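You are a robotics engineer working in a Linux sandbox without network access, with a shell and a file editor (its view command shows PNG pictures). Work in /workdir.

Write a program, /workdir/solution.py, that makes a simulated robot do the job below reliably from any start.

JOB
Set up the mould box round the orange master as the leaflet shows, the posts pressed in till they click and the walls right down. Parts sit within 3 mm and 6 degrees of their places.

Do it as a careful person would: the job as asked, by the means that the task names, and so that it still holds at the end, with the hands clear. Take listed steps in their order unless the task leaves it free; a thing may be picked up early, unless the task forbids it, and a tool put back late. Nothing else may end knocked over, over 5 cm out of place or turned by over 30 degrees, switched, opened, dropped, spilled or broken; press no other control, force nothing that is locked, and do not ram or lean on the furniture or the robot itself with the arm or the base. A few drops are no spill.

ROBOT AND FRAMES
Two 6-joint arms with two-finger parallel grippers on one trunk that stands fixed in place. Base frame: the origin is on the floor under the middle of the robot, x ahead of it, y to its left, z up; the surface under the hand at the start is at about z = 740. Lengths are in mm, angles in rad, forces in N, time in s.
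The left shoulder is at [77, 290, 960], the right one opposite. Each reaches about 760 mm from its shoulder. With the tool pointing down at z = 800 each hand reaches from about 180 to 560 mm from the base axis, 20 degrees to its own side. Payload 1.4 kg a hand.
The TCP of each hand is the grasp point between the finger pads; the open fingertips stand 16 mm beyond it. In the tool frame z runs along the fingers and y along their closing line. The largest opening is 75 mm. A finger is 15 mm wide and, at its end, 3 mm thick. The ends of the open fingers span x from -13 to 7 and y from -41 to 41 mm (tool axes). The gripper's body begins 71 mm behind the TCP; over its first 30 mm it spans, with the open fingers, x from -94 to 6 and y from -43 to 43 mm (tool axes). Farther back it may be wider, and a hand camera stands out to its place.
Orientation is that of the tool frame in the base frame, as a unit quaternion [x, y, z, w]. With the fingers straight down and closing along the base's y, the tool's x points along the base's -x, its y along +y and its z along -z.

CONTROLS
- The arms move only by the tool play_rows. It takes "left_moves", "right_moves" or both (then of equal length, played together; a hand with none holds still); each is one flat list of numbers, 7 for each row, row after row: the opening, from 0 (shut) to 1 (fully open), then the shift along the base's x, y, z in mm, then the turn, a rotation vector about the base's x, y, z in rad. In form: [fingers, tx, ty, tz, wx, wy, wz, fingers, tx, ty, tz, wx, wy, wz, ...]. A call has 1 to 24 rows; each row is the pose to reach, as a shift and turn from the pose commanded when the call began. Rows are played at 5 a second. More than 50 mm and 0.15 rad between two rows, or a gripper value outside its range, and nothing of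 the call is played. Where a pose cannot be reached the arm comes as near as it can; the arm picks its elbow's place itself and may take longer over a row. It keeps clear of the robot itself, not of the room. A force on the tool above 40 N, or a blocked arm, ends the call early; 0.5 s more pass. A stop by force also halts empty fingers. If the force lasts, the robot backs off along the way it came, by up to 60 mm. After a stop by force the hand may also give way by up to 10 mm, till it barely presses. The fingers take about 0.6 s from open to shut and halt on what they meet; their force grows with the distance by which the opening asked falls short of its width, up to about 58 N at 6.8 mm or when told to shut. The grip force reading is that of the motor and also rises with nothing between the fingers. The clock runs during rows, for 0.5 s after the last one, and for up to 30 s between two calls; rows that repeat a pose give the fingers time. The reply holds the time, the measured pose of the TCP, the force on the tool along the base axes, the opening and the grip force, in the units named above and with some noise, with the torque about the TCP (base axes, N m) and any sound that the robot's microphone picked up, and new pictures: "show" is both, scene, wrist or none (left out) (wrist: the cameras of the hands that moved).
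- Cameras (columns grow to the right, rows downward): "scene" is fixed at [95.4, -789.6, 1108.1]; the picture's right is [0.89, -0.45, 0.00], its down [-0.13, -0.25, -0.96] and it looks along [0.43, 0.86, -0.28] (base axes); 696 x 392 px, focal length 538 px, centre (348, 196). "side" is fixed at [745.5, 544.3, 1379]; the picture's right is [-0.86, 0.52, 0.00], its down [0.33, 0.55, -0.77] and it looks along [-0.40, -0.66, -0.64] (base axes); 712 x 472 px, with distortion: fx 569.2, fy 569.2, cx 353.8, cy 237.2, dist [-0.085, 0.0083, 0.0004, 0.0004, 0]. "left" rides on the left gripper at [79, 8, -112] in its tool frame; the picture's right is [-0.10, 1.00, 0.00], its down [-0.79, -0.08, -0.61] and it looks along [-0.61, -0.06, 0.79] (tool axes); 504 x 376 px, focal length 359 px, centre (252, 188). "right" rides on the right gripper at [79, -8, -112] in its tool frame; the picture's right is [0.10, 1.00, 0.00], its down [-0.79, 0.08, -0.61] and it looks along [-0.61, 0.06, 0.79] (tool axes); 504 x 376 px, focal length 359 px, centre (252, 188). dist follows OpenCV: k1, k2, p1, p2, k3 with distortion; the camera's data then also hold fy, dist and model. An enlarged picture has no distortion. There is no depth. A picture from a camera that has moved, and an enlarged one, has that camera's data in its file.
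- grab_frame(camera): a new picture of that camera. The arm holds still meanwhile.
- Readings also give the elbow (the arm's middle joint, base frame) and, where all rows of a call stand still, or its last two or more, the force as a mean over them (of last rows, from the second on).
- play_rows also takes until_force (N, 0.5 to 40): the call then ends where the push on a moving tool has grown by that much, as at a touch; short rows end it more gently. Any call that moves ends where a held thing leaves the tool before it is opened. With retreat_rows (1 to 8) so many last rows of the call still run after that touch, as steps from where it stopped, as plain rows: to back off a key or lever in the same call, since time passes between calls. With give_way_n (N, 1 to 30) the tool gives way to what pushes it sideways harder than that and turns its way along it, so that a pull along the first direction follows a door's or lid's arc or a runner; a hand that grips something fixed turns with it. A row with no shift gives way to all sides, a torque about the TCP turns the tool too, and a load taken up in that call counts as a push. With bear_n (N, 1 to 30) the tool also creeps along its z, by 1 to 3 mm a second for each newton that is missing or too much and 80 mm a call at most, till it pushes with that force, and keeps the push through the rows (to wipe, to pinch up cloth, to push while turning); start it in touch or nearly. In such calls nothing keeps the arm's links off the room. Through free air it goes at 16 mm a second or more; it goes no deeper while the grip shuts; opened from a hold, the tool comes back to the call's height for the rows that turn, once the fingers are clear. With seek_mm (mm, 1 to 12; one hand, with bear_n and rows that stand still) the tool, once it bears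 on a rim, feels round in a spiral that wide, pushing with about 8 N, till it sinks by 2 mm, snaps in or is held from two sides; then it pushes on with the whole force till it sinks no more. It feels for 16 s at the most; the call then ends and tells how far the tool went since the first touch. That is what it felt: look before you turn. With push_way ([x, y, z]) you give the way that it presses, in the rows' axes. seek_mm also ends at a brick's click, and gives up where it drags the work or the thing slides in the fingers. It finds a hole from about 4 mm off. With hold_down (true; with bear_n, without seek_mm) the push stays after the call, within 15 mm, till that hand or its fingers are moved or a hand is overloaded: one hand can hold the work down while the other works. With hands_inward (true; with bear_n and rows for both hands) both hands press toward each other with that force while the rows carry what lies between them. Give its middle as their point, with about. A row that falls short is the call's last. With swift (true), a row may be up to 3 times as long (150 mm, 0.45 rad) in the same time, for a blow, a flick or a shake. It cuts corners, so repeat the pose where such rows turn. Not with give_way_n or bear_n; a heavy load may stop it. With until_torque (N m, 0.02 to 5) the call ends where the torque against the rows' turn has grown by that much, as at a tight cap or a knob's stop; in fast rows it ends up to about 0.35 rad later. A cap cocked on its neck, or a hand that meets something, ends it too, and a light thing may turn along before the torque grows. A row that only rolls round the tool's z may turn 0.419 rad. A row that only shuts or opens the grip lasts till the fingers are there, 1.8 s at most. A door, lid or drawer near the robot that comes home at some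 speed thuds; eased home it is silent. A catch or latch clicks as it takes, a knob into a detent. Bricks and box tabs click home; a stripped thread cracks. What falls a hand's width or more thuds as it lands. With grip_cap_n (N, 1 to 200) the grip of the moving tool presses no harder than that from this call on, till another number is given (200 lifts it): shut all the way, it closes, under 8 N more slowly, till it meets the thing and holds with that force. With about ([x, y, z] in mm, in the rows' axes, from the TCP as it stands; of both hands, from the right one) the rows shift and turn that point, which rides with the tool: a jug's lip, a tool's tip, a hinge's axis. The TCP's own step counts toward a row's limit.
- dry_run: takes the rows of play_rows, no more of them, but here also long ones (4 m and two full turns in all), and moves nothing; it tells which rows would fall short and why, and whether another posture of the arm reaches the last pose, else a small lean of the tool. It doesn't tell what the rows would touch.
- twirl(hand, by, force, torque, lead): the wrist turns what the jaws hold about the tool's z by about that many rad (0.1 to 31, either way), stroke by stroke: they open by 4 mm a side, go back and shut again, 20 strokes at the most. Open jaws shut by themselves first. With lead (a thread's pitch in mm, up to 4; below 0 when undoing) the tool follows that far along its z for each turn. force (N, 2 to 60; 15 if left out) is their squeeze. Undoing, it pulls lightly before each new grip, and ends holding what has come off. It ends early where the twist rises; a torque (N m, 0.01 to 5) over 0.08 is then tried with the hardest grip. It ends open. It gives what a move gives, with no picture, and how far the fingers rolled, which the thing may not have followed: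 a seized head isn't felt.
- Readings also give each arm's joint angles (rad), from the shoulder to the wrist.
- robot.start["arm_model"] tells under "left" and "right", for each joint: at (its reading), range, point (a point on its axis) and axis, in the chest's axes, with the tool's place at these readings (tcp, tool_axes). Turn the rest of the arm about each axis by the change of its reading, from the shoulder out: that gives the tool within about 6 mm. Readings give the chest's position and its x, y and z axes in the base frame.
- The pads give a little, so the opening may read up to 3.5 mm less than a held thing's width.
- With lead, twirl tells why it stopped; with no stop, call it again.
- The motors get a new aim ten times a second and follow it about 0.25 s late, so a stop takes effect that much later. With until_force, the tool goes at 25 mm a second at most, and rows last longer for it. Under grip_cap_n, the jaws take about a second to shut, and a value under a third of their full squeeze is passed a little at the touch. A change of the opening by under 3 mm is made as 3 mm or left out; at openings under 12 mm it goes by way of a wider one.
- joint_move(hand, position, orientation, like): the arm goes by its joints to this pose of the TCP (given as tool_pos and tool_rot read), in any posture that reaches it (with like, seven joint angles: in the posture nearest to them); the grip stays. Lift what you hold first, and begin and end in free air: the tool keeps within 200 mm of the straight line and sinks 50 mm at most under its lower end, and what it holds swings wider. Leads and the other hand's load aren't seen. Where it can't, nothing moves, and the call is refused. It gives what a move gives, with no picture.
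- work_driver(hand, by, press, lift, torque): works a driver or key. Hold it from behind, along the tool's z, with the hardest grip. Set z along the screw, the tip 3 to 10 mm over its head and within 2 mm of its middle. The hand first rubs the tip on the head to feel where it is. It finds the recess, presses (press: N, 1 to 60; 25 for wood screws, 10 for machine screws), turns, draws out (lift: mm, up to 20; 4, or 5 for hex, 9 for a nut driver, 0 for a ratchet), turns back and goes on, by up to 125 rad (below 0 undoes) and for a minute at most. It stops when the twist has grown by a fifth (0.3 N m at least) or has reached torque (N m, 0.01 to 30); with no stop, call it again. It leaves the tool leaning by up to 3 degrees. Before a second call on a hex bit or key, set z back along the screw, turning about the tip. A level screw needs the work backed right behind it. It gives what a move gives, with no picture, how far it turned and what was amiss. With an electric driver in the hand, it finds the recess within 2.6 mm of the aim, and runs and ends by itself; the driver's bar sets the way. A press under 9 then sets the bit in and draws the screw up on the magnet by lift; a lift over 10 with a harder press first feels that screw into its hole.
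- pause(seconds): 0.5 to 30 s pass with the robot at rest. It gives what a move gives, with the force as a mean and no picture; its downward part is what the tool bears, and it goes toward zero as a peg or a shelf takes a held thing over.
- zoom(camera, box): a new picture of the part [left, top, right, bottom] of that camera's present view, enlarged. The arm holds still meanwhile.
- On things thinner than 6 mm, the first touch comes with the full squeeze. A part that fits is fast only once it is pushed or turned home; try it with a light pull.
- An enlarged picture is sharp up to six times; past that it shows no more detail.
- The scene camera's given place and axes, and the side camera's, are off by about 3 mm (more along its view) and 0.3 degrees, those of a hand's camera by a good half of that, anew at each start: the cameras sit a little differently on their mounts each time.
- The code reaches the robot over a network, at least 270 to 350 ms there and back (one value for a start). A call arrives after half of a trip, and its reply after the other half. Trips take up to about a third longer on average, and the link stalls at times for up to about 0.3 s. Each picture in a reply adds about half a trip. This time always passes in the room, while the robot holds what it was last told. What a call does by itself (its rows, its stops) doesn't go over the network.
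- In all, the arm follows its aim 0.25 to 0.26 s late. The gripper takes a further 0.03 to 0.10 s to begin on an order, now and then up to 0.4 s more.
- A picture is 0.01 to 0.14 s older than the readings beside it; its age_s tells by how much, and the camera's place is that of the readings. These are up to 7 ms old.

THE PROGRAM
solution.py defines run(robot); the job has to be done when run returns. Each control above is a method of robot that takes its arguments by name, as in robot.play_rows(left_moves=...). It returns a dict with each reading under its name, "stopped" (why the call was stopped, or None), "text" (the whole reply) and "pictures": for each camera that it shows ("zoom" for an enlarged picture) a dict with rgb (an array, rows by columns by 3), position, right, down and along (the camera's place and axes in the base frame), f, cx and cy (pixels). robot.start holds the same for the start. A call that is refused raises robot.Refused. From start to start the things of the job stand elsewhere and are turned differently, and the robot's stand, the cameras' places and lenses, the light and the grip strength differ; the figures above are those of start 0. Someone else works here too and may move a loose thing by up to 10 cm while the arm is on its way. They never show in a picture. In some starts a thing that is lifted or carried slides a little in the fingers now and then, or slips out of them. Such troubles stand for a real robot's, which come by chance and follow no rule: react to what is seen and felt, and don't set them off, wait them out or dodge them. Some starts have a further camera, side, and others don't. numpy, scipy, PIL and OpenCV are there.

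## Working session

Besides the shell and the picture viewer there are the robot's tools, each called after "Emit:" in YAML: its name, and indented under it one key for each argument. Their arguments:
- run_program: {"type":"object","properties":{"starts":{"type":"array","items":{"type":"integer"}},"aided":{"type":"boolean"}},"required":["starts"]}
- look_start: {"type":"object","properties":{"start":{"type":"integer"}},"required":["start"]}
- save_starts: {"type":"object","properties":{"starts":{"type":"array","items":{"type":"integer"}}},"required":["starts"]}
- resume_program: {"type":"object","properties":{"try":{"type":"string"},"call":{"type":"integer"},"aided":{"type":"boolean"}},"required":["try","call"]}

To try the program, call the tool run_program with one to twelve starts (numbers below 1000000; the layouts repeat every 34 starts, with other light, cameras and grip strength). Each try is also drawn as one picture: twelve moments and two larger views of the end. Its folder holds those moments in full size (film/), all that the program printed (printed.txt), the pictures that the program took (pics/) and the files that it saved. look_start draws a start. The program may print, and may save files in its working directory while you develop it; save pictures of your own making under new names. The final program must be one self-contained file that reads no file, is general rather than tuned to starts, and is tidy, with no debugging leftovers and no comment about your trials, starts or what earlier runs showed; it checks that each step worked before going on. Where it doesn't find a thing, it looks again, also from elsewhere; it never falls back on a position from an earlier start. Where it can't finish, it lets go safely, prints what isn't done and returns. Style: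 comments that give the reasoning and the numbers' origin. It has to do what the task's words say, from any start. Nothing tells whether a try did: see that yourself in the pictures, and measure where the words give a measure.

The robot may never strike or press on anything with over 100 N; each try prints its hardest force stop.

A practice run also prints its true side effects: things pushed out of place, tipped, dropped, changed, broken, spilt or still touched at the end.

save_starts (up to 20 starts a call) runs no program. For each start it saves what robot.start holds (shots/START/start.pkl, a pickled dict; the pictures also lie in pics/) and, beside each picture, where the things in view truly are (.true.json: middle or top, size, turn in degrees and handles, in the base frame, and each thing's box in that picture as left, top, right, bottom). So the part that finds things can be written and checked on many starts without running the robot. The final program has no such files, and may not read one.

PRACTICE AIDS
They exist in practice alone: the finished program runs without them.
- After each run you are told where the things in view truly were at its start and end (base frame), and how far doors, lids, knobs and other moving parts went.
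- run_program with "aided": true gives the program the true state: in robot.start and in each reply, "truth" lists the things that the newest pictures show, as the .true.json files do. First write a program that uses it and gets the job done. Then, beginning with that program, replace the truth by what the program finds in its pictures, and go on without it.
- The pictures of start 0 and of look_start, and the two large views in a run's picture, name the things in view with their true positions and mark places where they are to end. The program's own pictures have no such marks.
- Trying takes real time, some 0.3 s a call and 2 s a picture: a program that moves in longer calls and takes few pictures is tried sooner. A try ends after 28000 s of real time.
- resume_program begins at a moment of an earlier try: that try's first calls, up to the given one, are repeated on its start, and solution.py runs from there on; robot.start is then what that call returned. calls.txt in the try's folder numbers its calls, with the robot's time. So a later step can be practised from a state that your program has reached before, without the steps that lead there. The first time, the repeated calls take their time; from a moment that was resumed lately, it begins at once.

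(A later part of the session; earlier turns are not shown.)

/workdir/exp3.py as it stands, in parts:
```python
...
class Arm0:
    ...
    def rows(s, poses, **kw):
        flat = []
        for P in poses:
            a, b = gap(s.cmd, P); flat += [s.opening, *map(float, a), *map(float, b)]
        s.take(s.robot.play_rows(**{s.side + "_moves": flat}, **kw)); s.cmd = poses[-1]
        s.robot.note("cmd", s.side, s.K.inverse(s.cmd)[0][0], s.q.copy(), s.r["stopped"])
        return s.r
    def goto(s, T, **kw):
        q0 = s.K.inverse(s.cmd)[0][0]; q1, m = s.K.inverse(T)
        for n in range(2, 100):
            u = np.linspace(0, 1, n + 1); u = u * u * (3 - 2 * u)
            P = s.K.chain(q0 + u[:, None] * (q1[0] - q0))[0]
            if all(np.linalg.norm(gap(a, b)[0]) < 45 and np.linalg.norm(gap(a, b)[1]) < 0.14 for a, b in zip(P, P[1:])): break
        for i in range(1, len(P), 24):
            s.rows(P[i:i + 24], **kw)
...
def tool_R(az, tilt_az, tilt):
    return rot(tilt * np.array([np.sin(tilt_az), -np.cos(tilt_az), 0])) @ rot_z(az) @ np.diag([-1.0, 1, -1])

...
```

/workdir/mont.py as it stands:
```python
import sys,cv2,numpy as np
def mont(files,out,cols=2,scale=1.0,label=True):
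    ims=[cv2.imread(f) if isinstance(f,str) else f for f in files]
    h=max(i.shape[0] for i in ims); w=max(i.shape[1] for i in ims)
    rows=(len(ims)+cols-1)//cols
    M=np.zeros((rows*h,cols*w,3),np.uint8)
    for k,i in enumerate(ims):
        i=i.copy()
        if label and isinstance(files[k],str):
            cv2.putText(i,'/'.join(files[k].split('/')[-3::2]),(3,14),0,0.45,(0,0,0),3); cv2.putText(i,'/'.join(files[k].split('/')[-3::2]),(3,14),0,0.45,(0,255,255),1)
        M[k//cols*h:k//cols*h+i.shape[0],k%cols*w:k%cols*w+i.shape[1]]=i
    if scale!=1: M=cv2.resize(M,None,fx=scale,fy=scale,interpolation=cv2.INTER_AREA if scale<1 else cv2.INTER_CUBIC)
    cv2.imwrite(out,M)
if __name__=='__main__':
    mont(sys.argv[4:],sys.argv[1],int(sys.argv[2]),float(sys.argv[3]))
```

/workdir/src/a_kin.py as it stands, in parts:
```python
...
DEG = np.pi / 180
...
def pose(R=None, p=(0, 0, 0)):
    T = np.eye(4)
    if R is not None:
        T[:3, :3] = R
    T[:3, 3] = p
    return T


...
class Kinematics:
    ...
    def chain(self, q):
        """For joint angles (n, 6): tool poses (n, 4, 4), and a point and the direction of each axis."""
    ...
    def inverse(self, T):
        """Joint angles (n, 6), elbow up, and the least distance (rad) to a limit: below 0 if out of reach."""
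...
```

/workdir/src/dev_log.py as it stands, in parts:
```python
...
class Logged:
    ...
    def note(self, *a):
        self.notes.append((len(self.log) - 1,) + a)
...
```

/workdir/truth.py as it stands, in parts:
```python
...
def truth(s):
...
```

```bash
cd /workdir && cat m2.py; echo ------; cat m5.py; echo ------; cat m8.py; echo -----; cat exp3.py; echo ----; cat truth.py
```

```text
from dev import *
def plate(hx=85,hy=70,h=16,sx=55.7,sy=42.4,so=7.5,si=6.3,sd=1.2,pr=4,ph=22.5,pt=2.6,ch=1.0,z0=0.3):
    S=Shape().solid(box_corners((-85,85),(-70,70),(0,14.5)))
    S.loop(rectangle(hx,hy,h-ch),5.01,8,0.5); S.loop(rectangle(hx-ch,hy-ch,h),5.01,8,0.5); S.loop(rectangle(hx,hy,z0),5.01,8)
    for a in (-1,1):
        for b in (-1,1):
            S.loop(rectangle(so,so,h,(a*sx,b*sy)),3.1,1.5,0.5)
            S.loop(rectangle(si,si,h-sd,(a*sx,b*sy)),2.1,1.5)
    S.circle(pt,24,10); S.flank(pr,h+1,pr,ph-1,3)
    return S
if __name__=='__main__':
  P='runs/003_start0/pics/'
  views=[View(load_pic(P+f)) for f in ('007_zoom.png','017_zoom.png','013_zoom.png')]
  T=pose(rot_z(-92*DEG),[461,-51,740])
  par=dict(h=16,sx=55.7,sy=42.4,so=7.5,si=6.3,sd=1.2,pr=4,pt=2.6,z0=0.3)
  _,Ts,_=shape_fit(plate,par,views,[T]*3,[],schedule=((40,4),(25,3),(12,2.0),(8,1.5),(4,1.0)))
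  par,Ts,_=shape_fit(plate,par,views,Ts,list(par),schedule=((4,1.0),(3,1),(2,0.7),(1.5,0.7)))
  v=View(load_pic('runs/004_start0/pics/018_left.png')); 
  st=pickle.load(open('shots/0/start.pkl','rb'))
  ims=[]
  for h in ('left','right'):
    v=View(st['pictures'][h]); Tt=pose(Rotation.from_quat(st[h+'_tool_rot']).as_matrix(),st[h+'_tool_pos'])
    im=cv2.resize(np.clip(v.rgb[:,:,::-1]*1.8,0,255).astype(np.uint8),None,fx=1.9,fy=1.9,interpolation=cv2.INTER_CUBIC)
    for sg in (-1,1):
      for z in range(16,-75,-8):
        for x in range(-90,20,10):
          u=v.project(apply(Tt,[[x,sg*37.5,z]]))[0]
          cv2.circle(im,tuple(np.round((u+.5)*1.9).astype(int)),2,(0,0,255) if x==0 else (255,0,0) if z==0 or z==-40 else (0,255,0),-1)
    ims.append(im)
  mont(ims,'pics/a.png',2)
  pickle.dump(par,open('plate_par.pkl','wb'))
------
from dev import *
st=pickle.load(open('shots/0/start.pkl','rb'))
def post(w=10,s=3,c=5,top=56,zc=52,zk=52.5,st=5,t=6,tl=9,tc=1.2,tz=1.5):
    S=Shape()
    S.solid(box_corners((-c,c),(-c,c),(0,zc))).solid(np.vstack([rectangle(t,t,0),rectangle(t,t,-tl+tz),rectangle(t-tc,t-tc,-tl)]))
    for a in (-1,1):
        for b in (-1,1):
            m=np.array([a,b,1.0])
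            low=np.array([[s,s,0],[w,s,0],[w,w,0],[s,w,0]])*m; mid=low+[0,0,zk]; hi=np.array([[st,st,top],[w,st,top],[w,w,top],[st,w,top]])*m
            S.solid(np.vstack([low,mid,hi])); S.loop(hi,1.55,0.5)
            for k in (1,2,3): S.line(low[k],mid[k],3.1,1)
            for k in (1,3): S.line(mid[k],hi[k],1.5,0.5); S.line(low[k],low[2],1.7,0.5)
            S.line([a*t,b*t,0],[a*t,b*t,-tl+tz],1.7,0.5)
    for k in range(4):
        R=rot_z(k*np.pi/2); S.line(R@[c,-s,zc],R@[c,s,zc],1.7,0.5)
    S.loop(rectangle(t,t,-tl+tz),1.9,0.5); S.loop(rectangle(t-tc,t-tc,-tl),1.9,0.5)
    return S
def lying(c,yaw,flip):
    R=rot_z(yaw*DEG+flip*np.pi)@rot([0,np.pi/2,0]); return pose(R,np.array(c)-R[:,2]*23.5)
def wall(l=36.5,h=52,t=2.5,n=15.5,nb=13.5,nz=47):
    S=Shape().solid(box_corners((-l,l),(-t,t),(0,nz)))
    for a in (-1,1):
        S.solid([[a*x,y,z] for y in (-t,t) for x,z in ((l,0),(l,h),(n,h),(nb,nz))])
        for b in (-1,1):
            S.line([a*l,b*t,14],[a*l,b*t,h],3,1); S.line([a*l,b*t,h],[a*n,b*t,h],2.1,1); S.line([a*n,b*t,h],[a*nb,b*t,nz],1.5,.5)
        for x,z in ((l,h),(n,h),(nb,nz)): S.line([a*x,-t,z],[a*x,t,z],1.5,.5)
        S.line([-nb,a*t,nz],[nb,a*t,nz],2.1,1)
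    return S
def bridge(l=69,w=13,h=18,u=9,fi=59,fb=62,ro=7.5,ri=6.2,hd=1.3,ch=0.6):
    S=Shape().solid(box_corners((-l,l),(-w,w),(u,h-ch)))
    S.loop(rectangle(l,w,h-ch),3.1,1)
    for a in (-1,1):
        S.solid([[a*x,y,z] for y in (-w,w) for x,z in ((l,0),(l,u),(fi,u),(fb,0))])
        S.line([-fi,a*w,u],[fi,a*w,u],3.1,1); S.line([a*l,-w,0],[a*l,w,0],3,1)
        for b in (-1,1):
            S.line([a*l,b*w,0],[a*l,b*w,h],2,1); S.line([a*fi,b*w,u],[a*fb,b*w,0],2,.5); S.line([a*l,b*w,0],[a*fb,b*w,0],2,.5)
    S.circle(ro,h,20); S.circle(ri,h-hd,20)
    return S
def funnel(R=24,Ri=21.8,H=46,zb=36,rn=10,zn=15,zs=12.5,rs=5.5):
    S=Shape().solid(np.vstack([ring(R,H,40),ring(R,zb,40),ring(rn,zn,40)])).solid(np.vstack([ring(rn,zn),ring(rn,zs)])).solid(np.vstack([ring(rs,zs),ring(rs,0)]))
    S.circle(R,H,50); S.circle(Ri,H,50); S.circle(R,zb,40); S.circle(rn,zs,24); S.circle(rs,0.5,16)
    S.flank(R,zb,R,H,5); S.flank(rn,zn,R,zb,10); S.flank(rs,1,rs,zs,6)
    return S
def master(R=23,Rt=21.8,Ri=19,H=32,zb=1):
    S=Shape().solid(np.vstack([ring(R,zb,40),ring(R,H-2,40),ring(Rt,H,40)]))
    S.circle(Rt,H,50); S.circle(Ri,H,50); S.circle(R,zb,40); S.flank(R,2,R,H-3,10)
    return S
import inspect
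def defaults(f): return {k:v.default for k,v in inspect.signature(f).parameters.items()}
off={'l':np.array([ 0.19,1.07,-0.54,0.56,1.55,-0.99])*DEG,'r':np.array([0.34,0.35,-0.08,0.39,1.51,-1.96])*DEG}
def view(f,h=None):
    v=View(load_pic('runs/'+f+'_zoom.png'))
    if h:
        H={'l':'left','r':'right'}[h]; K=Kinematics(st,H)
        mount=inv(pose(Rotation.from_quat(st[H+'_tool_rot']).as_matrix(),st[H+'_tool_pos']))@View(st['pictures'][H]).pose
        v.pose=K.forward(K.inverse(v.pose@inv(mount))[0][0]+off[h])@mount
    return v
def go(make,obs,free,n=25):
    par=defaults(make); views=[o[0] for o in obs]; Ts=[]; S=make()
    for v,cands in obs:
        best=None
        for k in range(n):
            T=cands[k%len(cands)]; T1=nudged(T,np.random.randn(3)*2.5,np.zeros(3))
            _,t,s=shape_fit(lambda:S,{},[v],[T1],[],schedule=((24,2.5),(12,2),(7,1.2),(4,1),(2.5,.7)),prior=(3,0.01),verbose=False)
            if best is None or s[0]>best[0]: best=(s[0],t[0])
        Ts.append(best[1])
    par,Ts,_=shape_fit(make,par,views,Ts,free or list(par),schedule=((8,1.5),(6,1.2),(4,1.0),(3,1),(2,0.7),(1.5,0.7)),prior=(3,0.01))
    return [draw(v,[(make(**par),T)],1.0,dot=0.9) for v,T in zip(views,Ts)]
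A='005_start0/pics/';B='003_start0/pics/'
P1=pose(rot_z(-100*DEG),[434,101,760]);P2=pose(rot_z(-100*DEG),[443,153,760])
L1=[lying([388,218,750],-18,f) for f in (0,1)];L2=[lying([336,132,750],48,f) for f in (0,1)]
ims=go(post,[(view(A+'047','l'),[P1]),(view(A+'052','l'),[P1]),(view(A+'057','l'),[P2]),(view(A+'062','l'),L1),(view(A+'067','l'),L1),(view(A+'072','l'),L2),(view(A+'077','l'),L2)],['s','c','zc','zk','st','t','tl','tc','tz'])
W=[pose(rot_z(-111*DEG),[437,-258,748])]
ims+=go(wall,[(view(A+'023','r'),W),(view(A+'028','r'),W),(view(A+'033','r'),W),(view(B+'008'),W)],['t','n','nb','nz','l'],8)[:1]
W=[pose(rot_z(-94*DEG),[613,-78,740])]
ims+=go(bridge,[(view(A+'038','r'),W),(view(A+'005'),W),(view(B+'018'),W)],['u','fi','fb','ro','ri','hd','ch','w'],8)[:2]
W=[pose(None,[602,69,740])]
ims+=go(funnel,[(view(A+'001'),W),(view(A+'082','l'),W),(view(B+'018'),W)],['Ri','zb','rn','zn','zs','rs','H'],8)[:1]
W=[pose(None,[327,-1,740])]
ims+=go(master,[(view(A+'002'),W),(view(A+'087','l'),W),(view(B+'014','l'),W)],['R','Rt','Ri','zb'],8)[:1]
mont([i[:376,(i.shape[1]-504)//2:][:,:504] for i in ims],'pics/a.png',4)
------
from dev import *
D=pickle.load(open('runs/006_start0/log.pkl','rb')); st=pickle.load(open('shots/0/start.pkl','rb')); K=Kinematics(st,'left')
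X=[];Y=[]
for n in D['notes']:
    if n[1]=='press':
        c,q,F=n[2:]; T,P,A=[a[0] for a in K.chain(q)]
        Y.append([np.cross((T[:3,3]-P[j])/1000,-np.array(F))@A[j] for j in range(6)]); X.append(c-q)
X=np.array(X);Y=np.array(Y); print('kp',(X*Y).sum(0)/(X*X).sum(0))
def finger(width):
  def make(y1=2.7,y2=7,y3=22,x4=-5.5,x5=-42,zt=16,x6=-60):
    S=Shape()
    for s in (-1,1):
        m=np.array([1,s,1.]); o=np.array([0,s*width/2,0])
        P=lambda *p: np.array(p)*m+o
        S.line(P(6.5,y1,14),P(6.5,y2,-5),1.5,1); S.line(P(6.5,y2,-5),P(6.5,y3,-50),2.3,2)
        if width>15: S.line(P(x4,0,14),P(x5,1.3,-22),2.4,2); S.line(P(5,0,zt),P(-3,0,zt),1.1,.5)
    return S
  return make
views=[];Ts=[]
for s in range(34):
    st=pickle.load(open(f'shots/{s}/start.pkl','rb'))
    for h in ('left','right'):
        views.append(View(st['pictures'][h])); Ts.append(pose(Rotation.from_quat(st[h+'_tool_rot']).as_matrix(),st[h+'_tool_pos']))
par=dict(y1=2.7,y2=7,y3=22,x4=-5.5,x5=-42,zt=16)
par,T2,sup=shape_fit(finger(75),par,views,Ts,list(par),schedule=((16,2),(10,1.5),(6,1.2),(4,1),(2.5,.7),(2,.7)),prior=(2,0.003),verbose=False)
print(par,sup)
d=np.array([(inv(a)@b)[:3,3] for a,b in zip(Ts,T2)]); print('left',d[0::2].mean(0),d[0::2].std(0),'right',d[1::2].mean(0),d[1::2].std(0),d[:2])
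c=np.array([(inv(b)@v.pose)[:3,3] for v,b in zip(views,T2)]); print('true mount',c[0::2].mean(0),c[0::2].std(0),c[1::2].mean(0),c[1::2].std(0))
ims=[draw(views[i],[(finger(75)(**par),T2[i])],1.0,dot=0.8) for i in (0,1)]
st=pickle.load(open('shots/0/start.pkl','rb'))
for f,i,w in (('005_start0/pics/013_zoom',1,20.7),('005_start0/pics/015_zoom',1,0),('006_start0/pics/066_left',0,41.3),('006_start0/pics/071_zoom',0,19.2)):
    v=View(load_pic('runs/'+f+'.png')); ims.append(draw(v,[(finger(w)(**par),v.pose@inv(views[i].pose)@T2[i])],1.0,dot=0.8))
mont(ims,'pics/a.png',3,1.2)
-----
WALL_LIMIT = 420
class Arm0:
    def __init__(s, robot, side):
        s.robot, s.side = robot, side
        s.K = Kinematics(robot.start, side); s.take(robot.start); s.opening = 1.0; s.cmd = s.T.copy()
    def take(s, r):
        s.r = r
        s.T = pose(Rotation.from_quat(r[s.side + "_tool_rot"]).as_matrix(), r[s.side + "_tool_pos"])
        s.q = np.array(r[s.side + "_joint angles"])[s.K.USED]
    def rows(s, poses, **kw):
        flat = []
        for P in poses:
            a, b = gap(s.cmd, P); flat += [s.opening, *map(float, a), *map(float, b)]
        s.take(s.robot.play_rows(**{s.side + "_moves": flat}, **kw)); s.cmd = poses[-1]
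        s.robot.note("cmd", s.side, s.K.inverse(s.cmd)[0][0], s.q.copy(), s.r["stopped"])
        return s.r
    def goto(s, T, **kw):
        q0 = s.K.inverse(s.cmd)[0][0]; q1, m = s.K.inverse(T)
        for n in range(2, 100):
            u = np.linspace(0, 1, n + 1); u = u * u * (3 - 2 * u)
            P = s.K.chain(q0 + u[:, None] * (q1[0] - q0))[0]
            if all(np.linalg.norm(gap(a, b)[0]) < 45 and np.linalg.norm(gap(a, b)[1]) < 0.14 for a, b in zip(P, P[1:])): break
        for i in range(1, len(P), 24):
            s.rows(P[i:i + 24], **kw)
    def via(s, T):
        for P in (s.cmd, T):
            for z in (930, 900, 880):
                U = shifted(P, [0, 0, max(0, z - P[2, 3])])
                if s.K.inverse(U)[1][0] > 0:
                    s.goto(U); break
        s.goto(T)

def tool_R(az, tilt_az, tilt):
    return rot(tilt * np.array([np.sin(tilt_az), -np.cos(tilt_az), 0])) @ rot_z(az) @ np.diag([-1.0, 1, -1])

def zoom_at(robot, cam, view, p, half):
    u = view.project(np.array([p], float))[0]; d = np.linalg.norm(view.pose[:3, 3] - p)
    w = max(half * view.f / d * view.size[0] / view.size[1], view.size[0] / 12); h = w * view.size[1] / view.size[0]
    u = np.clip(u, [w, h], view.size - [w, h])
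    return robot.zoom(camera=cam, box=[int(u[0] - w), int(u[1] - h), int(u[0] + w), int(u[1] + h)])


def run(robot):
    np.set_printoptions(precision=2, suppress=True, linewidth=200)
    L, Rr = Arm0(robot, "left"), Arm0(robot, "right")
    off = np.array([0.19, 1.07, -0.54, 0.56, 1.55, -0.99]) * DEG
    def rd(T): return L.K.forward(L.K.inverse(T)[0][0] - off)
    def settle(T, n=3):
        for _ in range(n):
            a, b = gap(L.T, T); L.rows([nudged(L.cmd, a, b)])
    def show(tag):
        r = L.r; print(tag, "p", L.K.forward(L.q + off)[:3, 3], "lag", (L.K.inverse(L.cmd)[0][0] - L.q) / DEG, "F", r["left_wrist_force"], r["left_wrist_torque"], r["left_gripper_width"], r["left_finger_force"], r["stopped"], r.get("sound"))
    Rr.goto(pose(tool_R(-0.47, 0, 0), [280, -450, 960]))
    L.opening = 0.0
    for R, p in ((tool_R(-0.3, 0, 0), [300, 300, 757]), (tool_R(0.0, 0.0, 0.75), [480, 300, 752]), (tool_R(1.2, 1.57, 0.6), [330, 340, 754])):
        T = rd(pose(R, p)); L.via(shifted(T, [0, 0, 25])); L.goto(shifted(T, [0, 0, 5])); settle(shifted(T, [0, 0, 5]), 2)
        for k in range(14):
            L.rows([shifted(L.cmd, [0, 0, -4])] * 2); show(k); robot.note("press", L.K.inverse(L.cmd)[0][0], L.q.copy(), L.r["left_wrist_force"])
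            if np.linalg.norm(L.r["left_wrist_force"]) > 27 or L.r["stopped"]: break
        L.goto(shifted(T, [0, 0, 30]))
    L.opening = 0.55
    G = pose(tool_R(-10 * DEG, 0, 0), [432, 101, 806])
    L.via(rd(shifted(G, [0, 0, 45]))); L.goto(rd(G)); settle(rd(G)); robot.grab_frame(camera="left")
    L.opening = 0.0; L.rows([L.cmd]); show("grip")
    L.goto(rd(shifted(G, [0, 0, 20]))); L.goto(rd(shifted(G, [0, 0, 60]))); show("up"); robot.zoom(camera="left", box=[168, 90, 336, 215])
    S = pose(rot_z(-92 * DEG), [461, -51, 756]) @ pose(None, [-55, -42, 0])
    H = pose(tool_R(-2 * DEG, 0, 0), S[:3, 3] + [-2, 0, 46 + 13])
    L.goto(rd(shifted(H, [0, 0, 50]))); L.goto(rd(H)); settle(rd(H)); robot.zoom(camera="left", box=[168, 60, 336, 185]); robot.zoom(camera="scene", box=[260, 200, 380, 270])
    for k in range(12):
        L.rows([shifted(L.cmd, [0, 0, -4])] * 2); show(k)
        if "click" in L.r["text"]: print(L.r["text"], L.r.keys()); break
        if np.linalg.norm(L.r["left_wrist_force"]) > 27 or L.r["stopped"]: break
    robot.zoom(camera="left", box=[168, 60, 336, 185]); robot.zoom(camera="scene", box=[260, 200, 380, 270])
    r = robot.play_rows(left_moves=[0, 0, 0, 0, 0, 0, 0] * 8, bear_n=25, seek_mm=4, push_way=[0, 0, -1]); print(r["text"]); L.take(r); show("seek")
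    robot.zoom(camera="left", box=[168, 60, 336, 185]); robot.zoom(camera="scene", box=[260, 200, 380, 270])
    L.rows([L.cmd] * 2); show("after")
----
import json,glob
def truth(s):
    seen=set(); out=[]
    for f in sorted(glob.glob(f'/workdir/shots/{s}/pics/*.true.json')):
        for t in json.load(open(f))['things']:
            if 'centre' not in t: 
                k=json.dumps({a:b for a,b in t.items() if a!='box'})
            else: k=(t['name'],tuple(t['centre']))
            if k in seen: continue
            seen.add(k); out.append(t)
    return out
```

View /workdir/start0/pics/000_side.png

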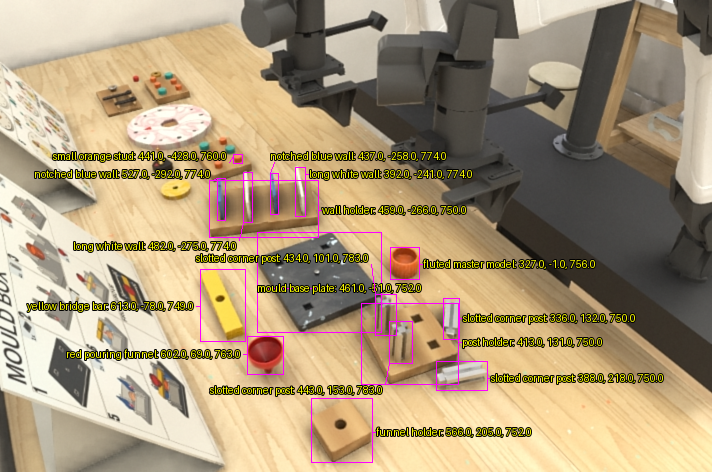

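View /workdir/start0/pics/000_scene.png

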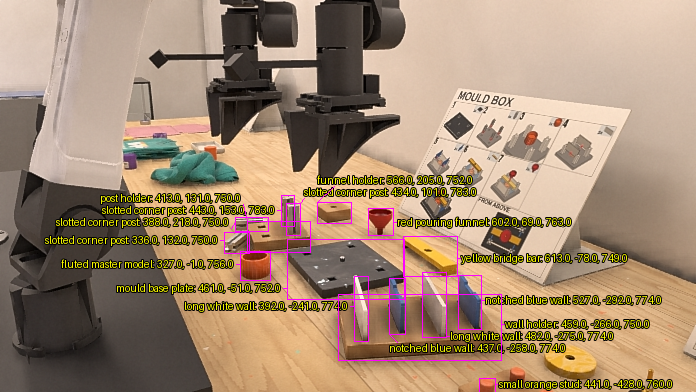

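```bash
cd /workdir && python3 mont.py pics/a.png 3 1.0 shots/0/pics/*_left.png shots/0/pics/*_right.png runs/004_start0/pics/018_left.png runs/006_start0/pics/066_left.png runs/006_start0/pics/071_zoom.png runs/005_start0/pics/062_zoom.png; ls runs/006_start0/pics | head -30; python3 - <<'E'
from truth import truth
for s in (0,2):
    for t in truth(s): print({k:v for k,v in t.items() if k!='box'})
    print()
E
```

```text
000_left.json
000_left.png
000_right.json
000_right.png
000_scene.json
000_scene.png
000_side.json
000_side.png
066_left.json
066_left.png
071_zoom.json
071_zoom.png
078_zoom.json
078_zoom.png
079_zoom.json
079_zoom.png
095_zoom.json
095_zoom.png
096_zoom.json
096_zoom.png
099_zoom.json
099_zoom.png
100_zoom.json
100_zoom.png
{'name': 'mould base plate', 'centre': [461.0, -51.0, 752.0], 'size': [170.0, 140.0, 24.0], 'yaw': -92.0, 'tilt': 0, 'foot_top_z': [740.0, 764.0]}
{'name': 'fluted master model', 'centre': [327.0, -1.0, 756.0], 'size': [47.0, 47.0, 32.0], 'yaw': 113.0, 'tilt': 0, 'foot_top_z': [740.0, 772.0]}
{'name': 'long white wall', 'centre': [392.0, -241.0, 774.0], 'size': [99.0, 5.0, 52.0], 'yaw': -111.0, 'tilt': 0, 'foot_top_z': [748.0, 800.0]}
{'name': 'notched blue wall', 'centre': [437.0, -258.0, 774.0], 'size': [73.0, 5.0, 52.0], 'yaw': -111.0, 'tilt': 0, 'foot_top_z': [748.0, 800.0]}
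{'name': 'long white wall', 'centre': [482.0, -275.0, 774.0], 'size': [99.0, 5.0, 52.0], 'yaw': -111.0, 'tilt': 0, 'foot_top_z': [748.0, 800.0]}
{'name': 'notched blue wall', 'centre': [527.0, -292.0, 774.0], 'size': [73.0, 5.0, 52.0], 'yaw': -111.0, 'tilt': 0, 'foot_top_z': [748.0, 800.0]}
{'name': 'yellow bridge bar', 'centre': [613.0, -78.0, 749.0], 'size': [138.0, 26.0, 18.0], 'yaw': -94.0, 'tilt': 0, 'foot_top_z': [740.0, 758.0]}
{'name': 'red pouring funnel', 'centre': [602.0, 69.0, 763.0], 'size': [48.0, 48.0, 46.0], 'yaw': 129.0, 'tilt': 0, 'foot_top_z': [740.0, 786.0]}
{'name': 'slotted corner post', 'centre': [388.0, 218.0, 750.0], 'size': [20.0, 20.0, 65.0], 'yaw': -18.0, 'tilt': 90, 'foot_top_z': [740.0, 760.0]}
{'name': 'slotted corner post', 'centre': [336.0, 132.0, 750.0], 'size': [20.0, 20.0, 65.0], 'yaw': 48.0, 'tilt': 90, 'foot_top_z': [740.0, 760.0]}
{'name': 'slotted corner post', 'centre': [443.0, 153.0, 783.0], 'size': [20.0, 20.0, 65.0], 'yaw': -100.0, 'tilt': 0, 'foot_top_z': [751.0, 816.0]}
{'name': 'slotted corner post', 'centre': [434.0, 101.0, 783.0], 'size': [20.0, 20.0, 65.0], 'yaw': -100.0, 'tilt': 0, 'foot_top_z': [751.0, 816.0]}
{'name': 'post holder', 'centre': [413.0, 131.0, 750.0], 'size': [104.0, 104.0, 20.0], 'yaw': -100.0, 'tilt': 0, 'foot_top_z': [740.0, 760.0]}
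{'name': 'wall holder', 'centre': [459.0, -266.0, 750.0], 'size': [116.0, 192.0, 20.0], 'yaw': -111.0, 'tilt': 0, 'foot_top_z': [740.0, 760.0]}
{'name': 'small orange stud', 'centre': [441.0, -428.0, 760.0], 'size': [16.0, 16.0, 20.0], 'yaw': -90.0, 'tilt': 0, 'foot_top_z': [750.0, 770.0]}
{'name': 'funnel holder', 'centre': [566.0, 205.0, 752.0], 'size': [56.0, 56.0, 24.0], 'yaw': -90.0, 'tilt': 0, 'foot_top_z': [740.0, 764.0]}

{'name': 'mould base plate', 'centre': [454.0, 16.0, 752.0], 'size': [170.0, 140.0, 24.0], 'yaw': -99.0, 'tilt': 0, 'foot_top_z': [740.0, 764.0]}
{'name': 'fluted master model', 'centre': [481.0, 328.0, 756.0], 'size': [47.0, 47.0, 32.0], 'yaw': 88.0, 'tilt': 0, 'foot_top_z': [740.0, 772.0]}
{'name': 'long white wall', 'centre': [474.0, -179.0, 774.0], 'size': [99.0, 5.0, 52.0], 'yaw': -91.0, 'tilt': 0, 'foot_top_z': [748.0, 800.0]}
{'name': 'notched blue wall', 'centre': [522.0, -180.0, 774.0], 'size': [73.0, 5.0, 52.0], 'yaw': -91.0, 'tilt': 0, 'foot_top_z': [748.0, 800.0]}
{'name': 'long white wall', 'centre': [570.0, -181.0, 774.0], 'size': [99.0, 5.0, 52.0], 'yaw': -91.0, 'tilt': 0, 'foot_top_z': [748.0, 800.0]}
{'name': 'notched blue wall', 'centre': [618.0, -182.0, 774.0], 'size': [73.0, 5.0, 52.0], 'yaw': -91.0, 'tilt': 0, 'foot_top_z': [748.0, 800.0]}
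{'name': 'yellow bridge bar', 'centre': [634.0, 117.0, 749.0], 'size': [138.0, 26.0, 18.0], 'yaw': -139.0, 'tilt': 0, 'foot_top_z': [740.0, 758.0]}
{'name': 'red pouring funnel', 'centre': [627.0, 333.0, 763.0], 'size': [48.0, 48.0, 46.0], 'yaw': 174.0, 'tilt': 0, 'foot_top_z': [740.0, 786.0]}
{'name': 'slotted corner post', 'centre': [326.0, 202.0, 750.0], 'size': [20.0, 20.0, 65.0], 'yaw': 104.0, 'tilt': 90, 'foot_top_z': [740.0, 760.0]}
{'name': 'slotted corner post', 'centre': [381.0, 168.0, 750.0], 'size': [20.0, 20.0, 65.0], 'yaw': 88.0, 'tilt': 90, 'foot_top_z': [740.0, 760.0]}
{'name': 'slotted corner post', 'centre': [488.0, 230.0, 783.0], 'size': [20.0, 20.0, 65.0], 'yaw': -90.0, 'tilt': 0, 'foot_top_z': [751.0, 816.0]}
{'name': 'slotted corner post', 'centre': [488.0, 178.0, 783.0], 'size': [20.0, 20.0, 65.0], 'yaw': -90.0, 'tilt': 0, 'foot_top_z': [751.0, 816.0]}
{'name': 'small orange stud', 'centre': [441.0, -462.0, 760.0], 'size': [16.0, 16.0, 20.0], 'yaw': -90.0, 'tilt': 0, 'foot_top_z': [750.0, 770.0]}
{'name': 'large teal stud', 'centre': [441.0, -420.0, 760.0], 'size': [21.0, 21.0, 20.0], 'yaw': -90.0, 'tilt': 0, 'foot_top_z': [750.0, 770.0]}
{'name': 'small orange stud', 'centre': [441.0, -378.0, 760.0], 'size': [16.0, 16.0, 20.0], 'yaw': -90.0, 'tilt': 0, 'foot_top_z': [750.0, 770.0]}
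{'name': 'stud holder', 'centre': [462.0, -420.0, 749.0], 'size': [126.0, 84.0, 18.0], 'yaw': -90.0, 'tilt': 0, 'foot_top_z': [740.0, 758.0]}
```

View /workdir/pics/a.png

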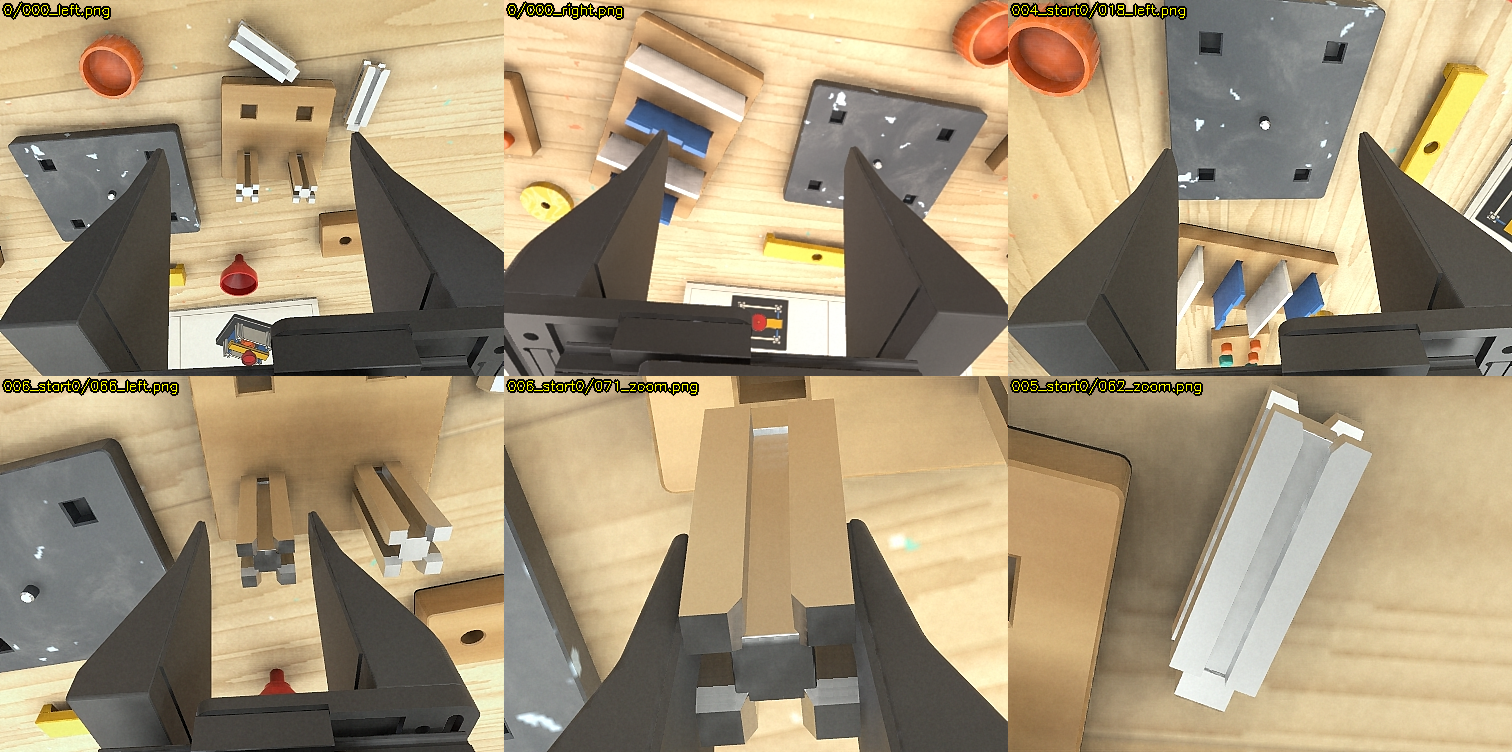

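```bash
cd /workdir && sed -n '1,/^def run/p' exp3.py | head -n -1 > exp_base.py && cat > exp4.py <<'E'
def run(robot):
    np.set_printoptions(precision=2, suppress=True, linewidth=200)
    L, Rr = Arm0(robot, "left"), Arm0(robot, "right")
    Rr.goto(pose(tool_R(-0.47, 0, 0), [280, -450, 960]))
    L.goto(pose(tool_R(-0.3, 0, 0), [440, 120, 880]))
    q0 = L.K.inverse(L.cmd)[0][0]
    def to(q, n=1, tag=""):
        a = L.K.inverse(L.cmd)[0][0]
        L.rows(list(L.K.chain(a + (np.arange(1, n + 1) / n)[:, None] * (q - a))[0]))
        robot.note("step", tag, q.copy(), L.q.copy(), n, L.r["left_wrist_force"])
    sg = np.array([1, 1, -1, 1, 1, 1.0])
    x = 0
    for d, n in ((0.15, 16), (-0.15, 26), (0.15, 22)):
        for k in range(n):
            x += d; to(q0 + sg * x * DEG, 1, "ramp")
    for k in range(4):
        to(q0 + sg * x * DEG, 5, "wait")
    rng = np.random.default_rng(0)
    for k in range(70):
        to(q0 + rng.uniform(-1, 1, 6) * DEG * (1.8 if k % 2 else 1.0), [1, 3, 8][k % 3], "rand")
E
cat src/a_kin.py src/b_vision.py exp_base.py exp4.py src/dev_log.py > solution.py; python3 - <<'E'
import pickle,numpy as np
from truth import truth
import collections
print(collections.Counter(tuple(pickle.load(open(f'/workdir/shots/{s}/start.pkl','rb'))['chest position']) for s in range(34)))
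print(collections.Counter(tuple(t['foot_top_z']) for s in range(34) for t in truth(s) if t['name']=='mould base plate'))
print(collections.Counter((t['name'],tuple(t.get('size',()))) for s in range(34) for t in truth(s)))
E
```

```text
Counter({(0.1, 0.0, 960.0): 3, (-0.0, -0.0, 960.0): 3, (-0.0, 0.0, 959.9): 2, (0.1, -0.0, 960.1): 2, (-0.1, -0.0, 959.8): 2, (-0.0, -0.1, 960.0): 2, (0.0, 0.1, 959.9): 1, (-0.1, -0.1, 960.0): 1, (0.0, 0.2, 960.0): 1, (0.1, -0.1, 960.0): 1, (0.2, 0.1, 960.0): 1, (-0.1, -0.1, 960.1): 1, (-0.1, -0.2, 959.9): 1, (0.0, 0.0, 960.1): 1, (0.1, -0.0, 959.7): 1, (0.1, 0.1, 959.9): 1, (-0.2, 0.1, 960.1): 1, (-0.1, 0.2, 959.9): 1, (-0.1, 0.1, 959.9): 1, (-0.1, -0.0, 960.0): 1, (0.2, -0.1, 960.0): 1, (0.1, 0.2, 959.9): 1, (-0.1, -0.0, 959.9): 1, (0.0, -0.1, 960.1): 1, (-0.2, 0.0, 960.1): 1, (-0.1, 0.2, 960.0): 1})
Counter({(740.0, 764.0): 34})
Counter({('slotted corner post', (20.0, 20.0, 65.0)): 136, ('long white wall', (99.0, 5.0, 52.0)): 68, ('notched blue wall', (73.0, 5.0, 52.0)): 68, ('small orange stud', (16.0, 16.0, 20.0)): 58, ('mould base plate', (170.0, 140.0, 24.0)): 34, ('fluted master model', (47.0, 47.0, 32.0)): 34, ('yellow bridge bar', (138.0, 26.0, 18.0)): 34, ('red pouring funnel', (48.0, 48.0, 46.0)): 34, ('large teal stud', (21.0, 21.0, 20.0)): 22, ('wall holder', (116.0, 192.0, 20.0)): 19, ('post holder', (104.0, 104.0, 20.0)): 18, ('funnel holder', (56.0, 56.0, 24.0)): 7, ('teal t-shirt', ()): 6, ('stud holder', (126.0, 84.0, 18.0)): 5})
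```

Emit:
run_program:
  starts: [1,2]

```text
start 1: the program ran to its end; ended at 193 s after 140 calls; force stops 0; side effects: none; picture: runs/007_start1/film.png
truly, at the start (base frame, mm): mould base plate middle [397.0, -4.0, 752.0], turned 161.0 degrees; fluted master model middle [564.0, 156.0, 756.0], turned 128.0 degrees; long white wall middle [448.0, -191.0, 774.0], turned -114.0 degrees; notched blue wall middle [492.0, -210.0, 774.0], turned -114.0 degrees; long white wall middle [536.0, -230.0, 774.0], turned -114.0 degrees; notched blue wall middle [580.0, -249.0, 774.0], turned -114.0 degrees; yellow bridge bar middle [585.0, -41.0, 749.0], turned -76.0 degrees; red pouring funnel middle [677.0, 235.0, 763.0], turned 45.0 degrees; slotted corner post middle [366.0, 222.0, 750.0], turned 125.0 degrees; slotted corner post middle [360.0, 163.0, 750.0], turned 147.0 degrees; slotted corner post middle [479.0, 270.0, 750.0], turned 139.0 degrees; slotted corner post middle [478.0, 164.0, 783.0], turned -90.0 degrees; wall holder middle [514.0, -220.0, 750.0], turned -114.0 degrees; small orange stud middle [441.0, -378.0, 760.0], turned -90.0 degrees; small orange stud middle [483.0, -378.0, 760.0], turned -90.0 degrees; post holder middle [452.0, 190.0, 750.0], turned -90.0 degrees
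truly, at the end (base frame, mm): mould base plate middle [397.0, -4.0, 752.0], turned 161.0 degrees; fluted master model middle [564.0, 156.0, 756.0], turned 128.0 degrees; long white wall middle [448.0, -191.0, 774.0], turned -114.0 degrees; notched blue wall middle [492.0, -210.0, 774.0], turned -114.0 degrees; long white wall middle [536.0, -230.0, 774.0], turned -114.0 degrees; notched blue wall middle [580.0, -249.0, 774.0], turned -114.0 degrees; yellow bridge bar middle [585.0, -41.0, 749.0], turned -76.0 degrees; red pouring funnel middle [677.0, 235.0, 763.0], turned 45.0 degrees; slotted corner post middle [366.0, 222.0, 750.0], turned 125.0 degrees; slotted corner post middle [360.0, 163.0, 750.0], turned 147.0 degrees; slotted corner post middle [479.0, 270.0, 750.0], turned 139.0 degrees; slotted corner post middle [478.0, 164.0, 783.0], turned -90.0 degrees; post holder middle [452.0, 190.0, 750.0], turned -90.0 degrees; funnel holder middle [566.0, 255.0, 752.0], turned -90.0 degrees; small orange stud middle [441.0, -462.0, 760.0], turned -90.0 degrees; large teal stud middle [441.0, -420.0, 760.0], turned -90.0 degrees
cpu 0 s, wall 38 s, 140 calls {'play_rows': [140, 38.0]}

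start 2: the program ran to its end; ended at 191 s after 140 calls; force stops 0; side effects: none; picture: runs/007_start2/film.png
truly, at the start (base frame, mm): mould base plate middle [454.0, 16.0, 752.0], turned -99.0 degrees; fluted master model middle [481.0, 328.0, 756.0], turned 88.0 degrees; long white wall middle [474.0, -179.0, 774.0], turned -91.0 degrees; notched blue wall middle [522.0, -180.0, 774.0], turned -91.0 degrees; long white wall middle [570.0, -181.0, 774.0], turned -91.0 degrees; notched blue wall middle [618.0, -182.0, 774.0], turned -91.0 degrees; yellow bridge bar middle [634.0, 117.0, 749.0], turned -139.0 degrees; red pouring funnel middle [627.0, 333.0, 763.0], turned 174.0 degrees; slotted corner post middle [326.0, 202.0, 750.0], turned 104.0 degrees; slotted corner post middle [381.0, 168.0, 750.0], turned 88.0 degrees; slotted corner post middle [488.0, 230.0, 783.0], turned -90.0 degrees; slotted corner post middle [488.0, 178.0, 783.0], turned -90.0 degrees; small orange stud middle [441.0, -462.0, 760.0], turned -90.0 degrees; large teal stud middle [441.0, -420.0, 760.0], turned -90.0 degrees; small orange stud middle [441.0, -378.0, 760.0], turned -90.0 degrees; stud holder middle [462.0, -420.0, 749.0], turned -90.0 degrees
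truly, at the end (base frame, mm): mould base plate middle [454.0, 16.0, 752.0], turned -99.0 degrees; fluted master model middle [481.0, 328.0, 756.0], turned 88.0 degrees; long white wall middle [474.0, -179.0, 774.0], turned -91.0 degrees; notched blue wall middle [522.0, -180.0, 774.0], turned -91.0 degrees; long white wall middle [570.0, -181.0, 774.0], turned -91.0 degrees; notched blue wall middle [618.0, -182.0, 774.0], turned -91.0 degrees; yellow bridge bar middle [634.0, 117.0, 749.0], turned -139.0 degrees; red pouring funnel middle [627.0, 333.0, 763.0], turned 174.0 degrees; slotted corner post middle [326.0, 202.0, 750.0], turned 104.0 degrees; slotted corner post middle [381.0, 168.0, 750.0], turned 88.0 degrees; slotted corner post middle [488.0, 230.0, 783.0], turned -90.0 degrees; slotted corner post middle [488.0, 178.0, 783.0], turned -90.0 degrees; post holder middle [462.0, 204.0, 750.0], turned -90.0 degrees; funnel holder middle [566.0, 255.0, 752.0], turned -90.0 degrees; small orange stud middle [441.0, -462.0, 760.0], turned -90.0 degrees; large teal stud middle [441.0, -420.0, 760.0], turned -90.0 degrees
cpu 0 s, wall 40 s, 140 calls {'play_rows': [140, 40.2]}
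```

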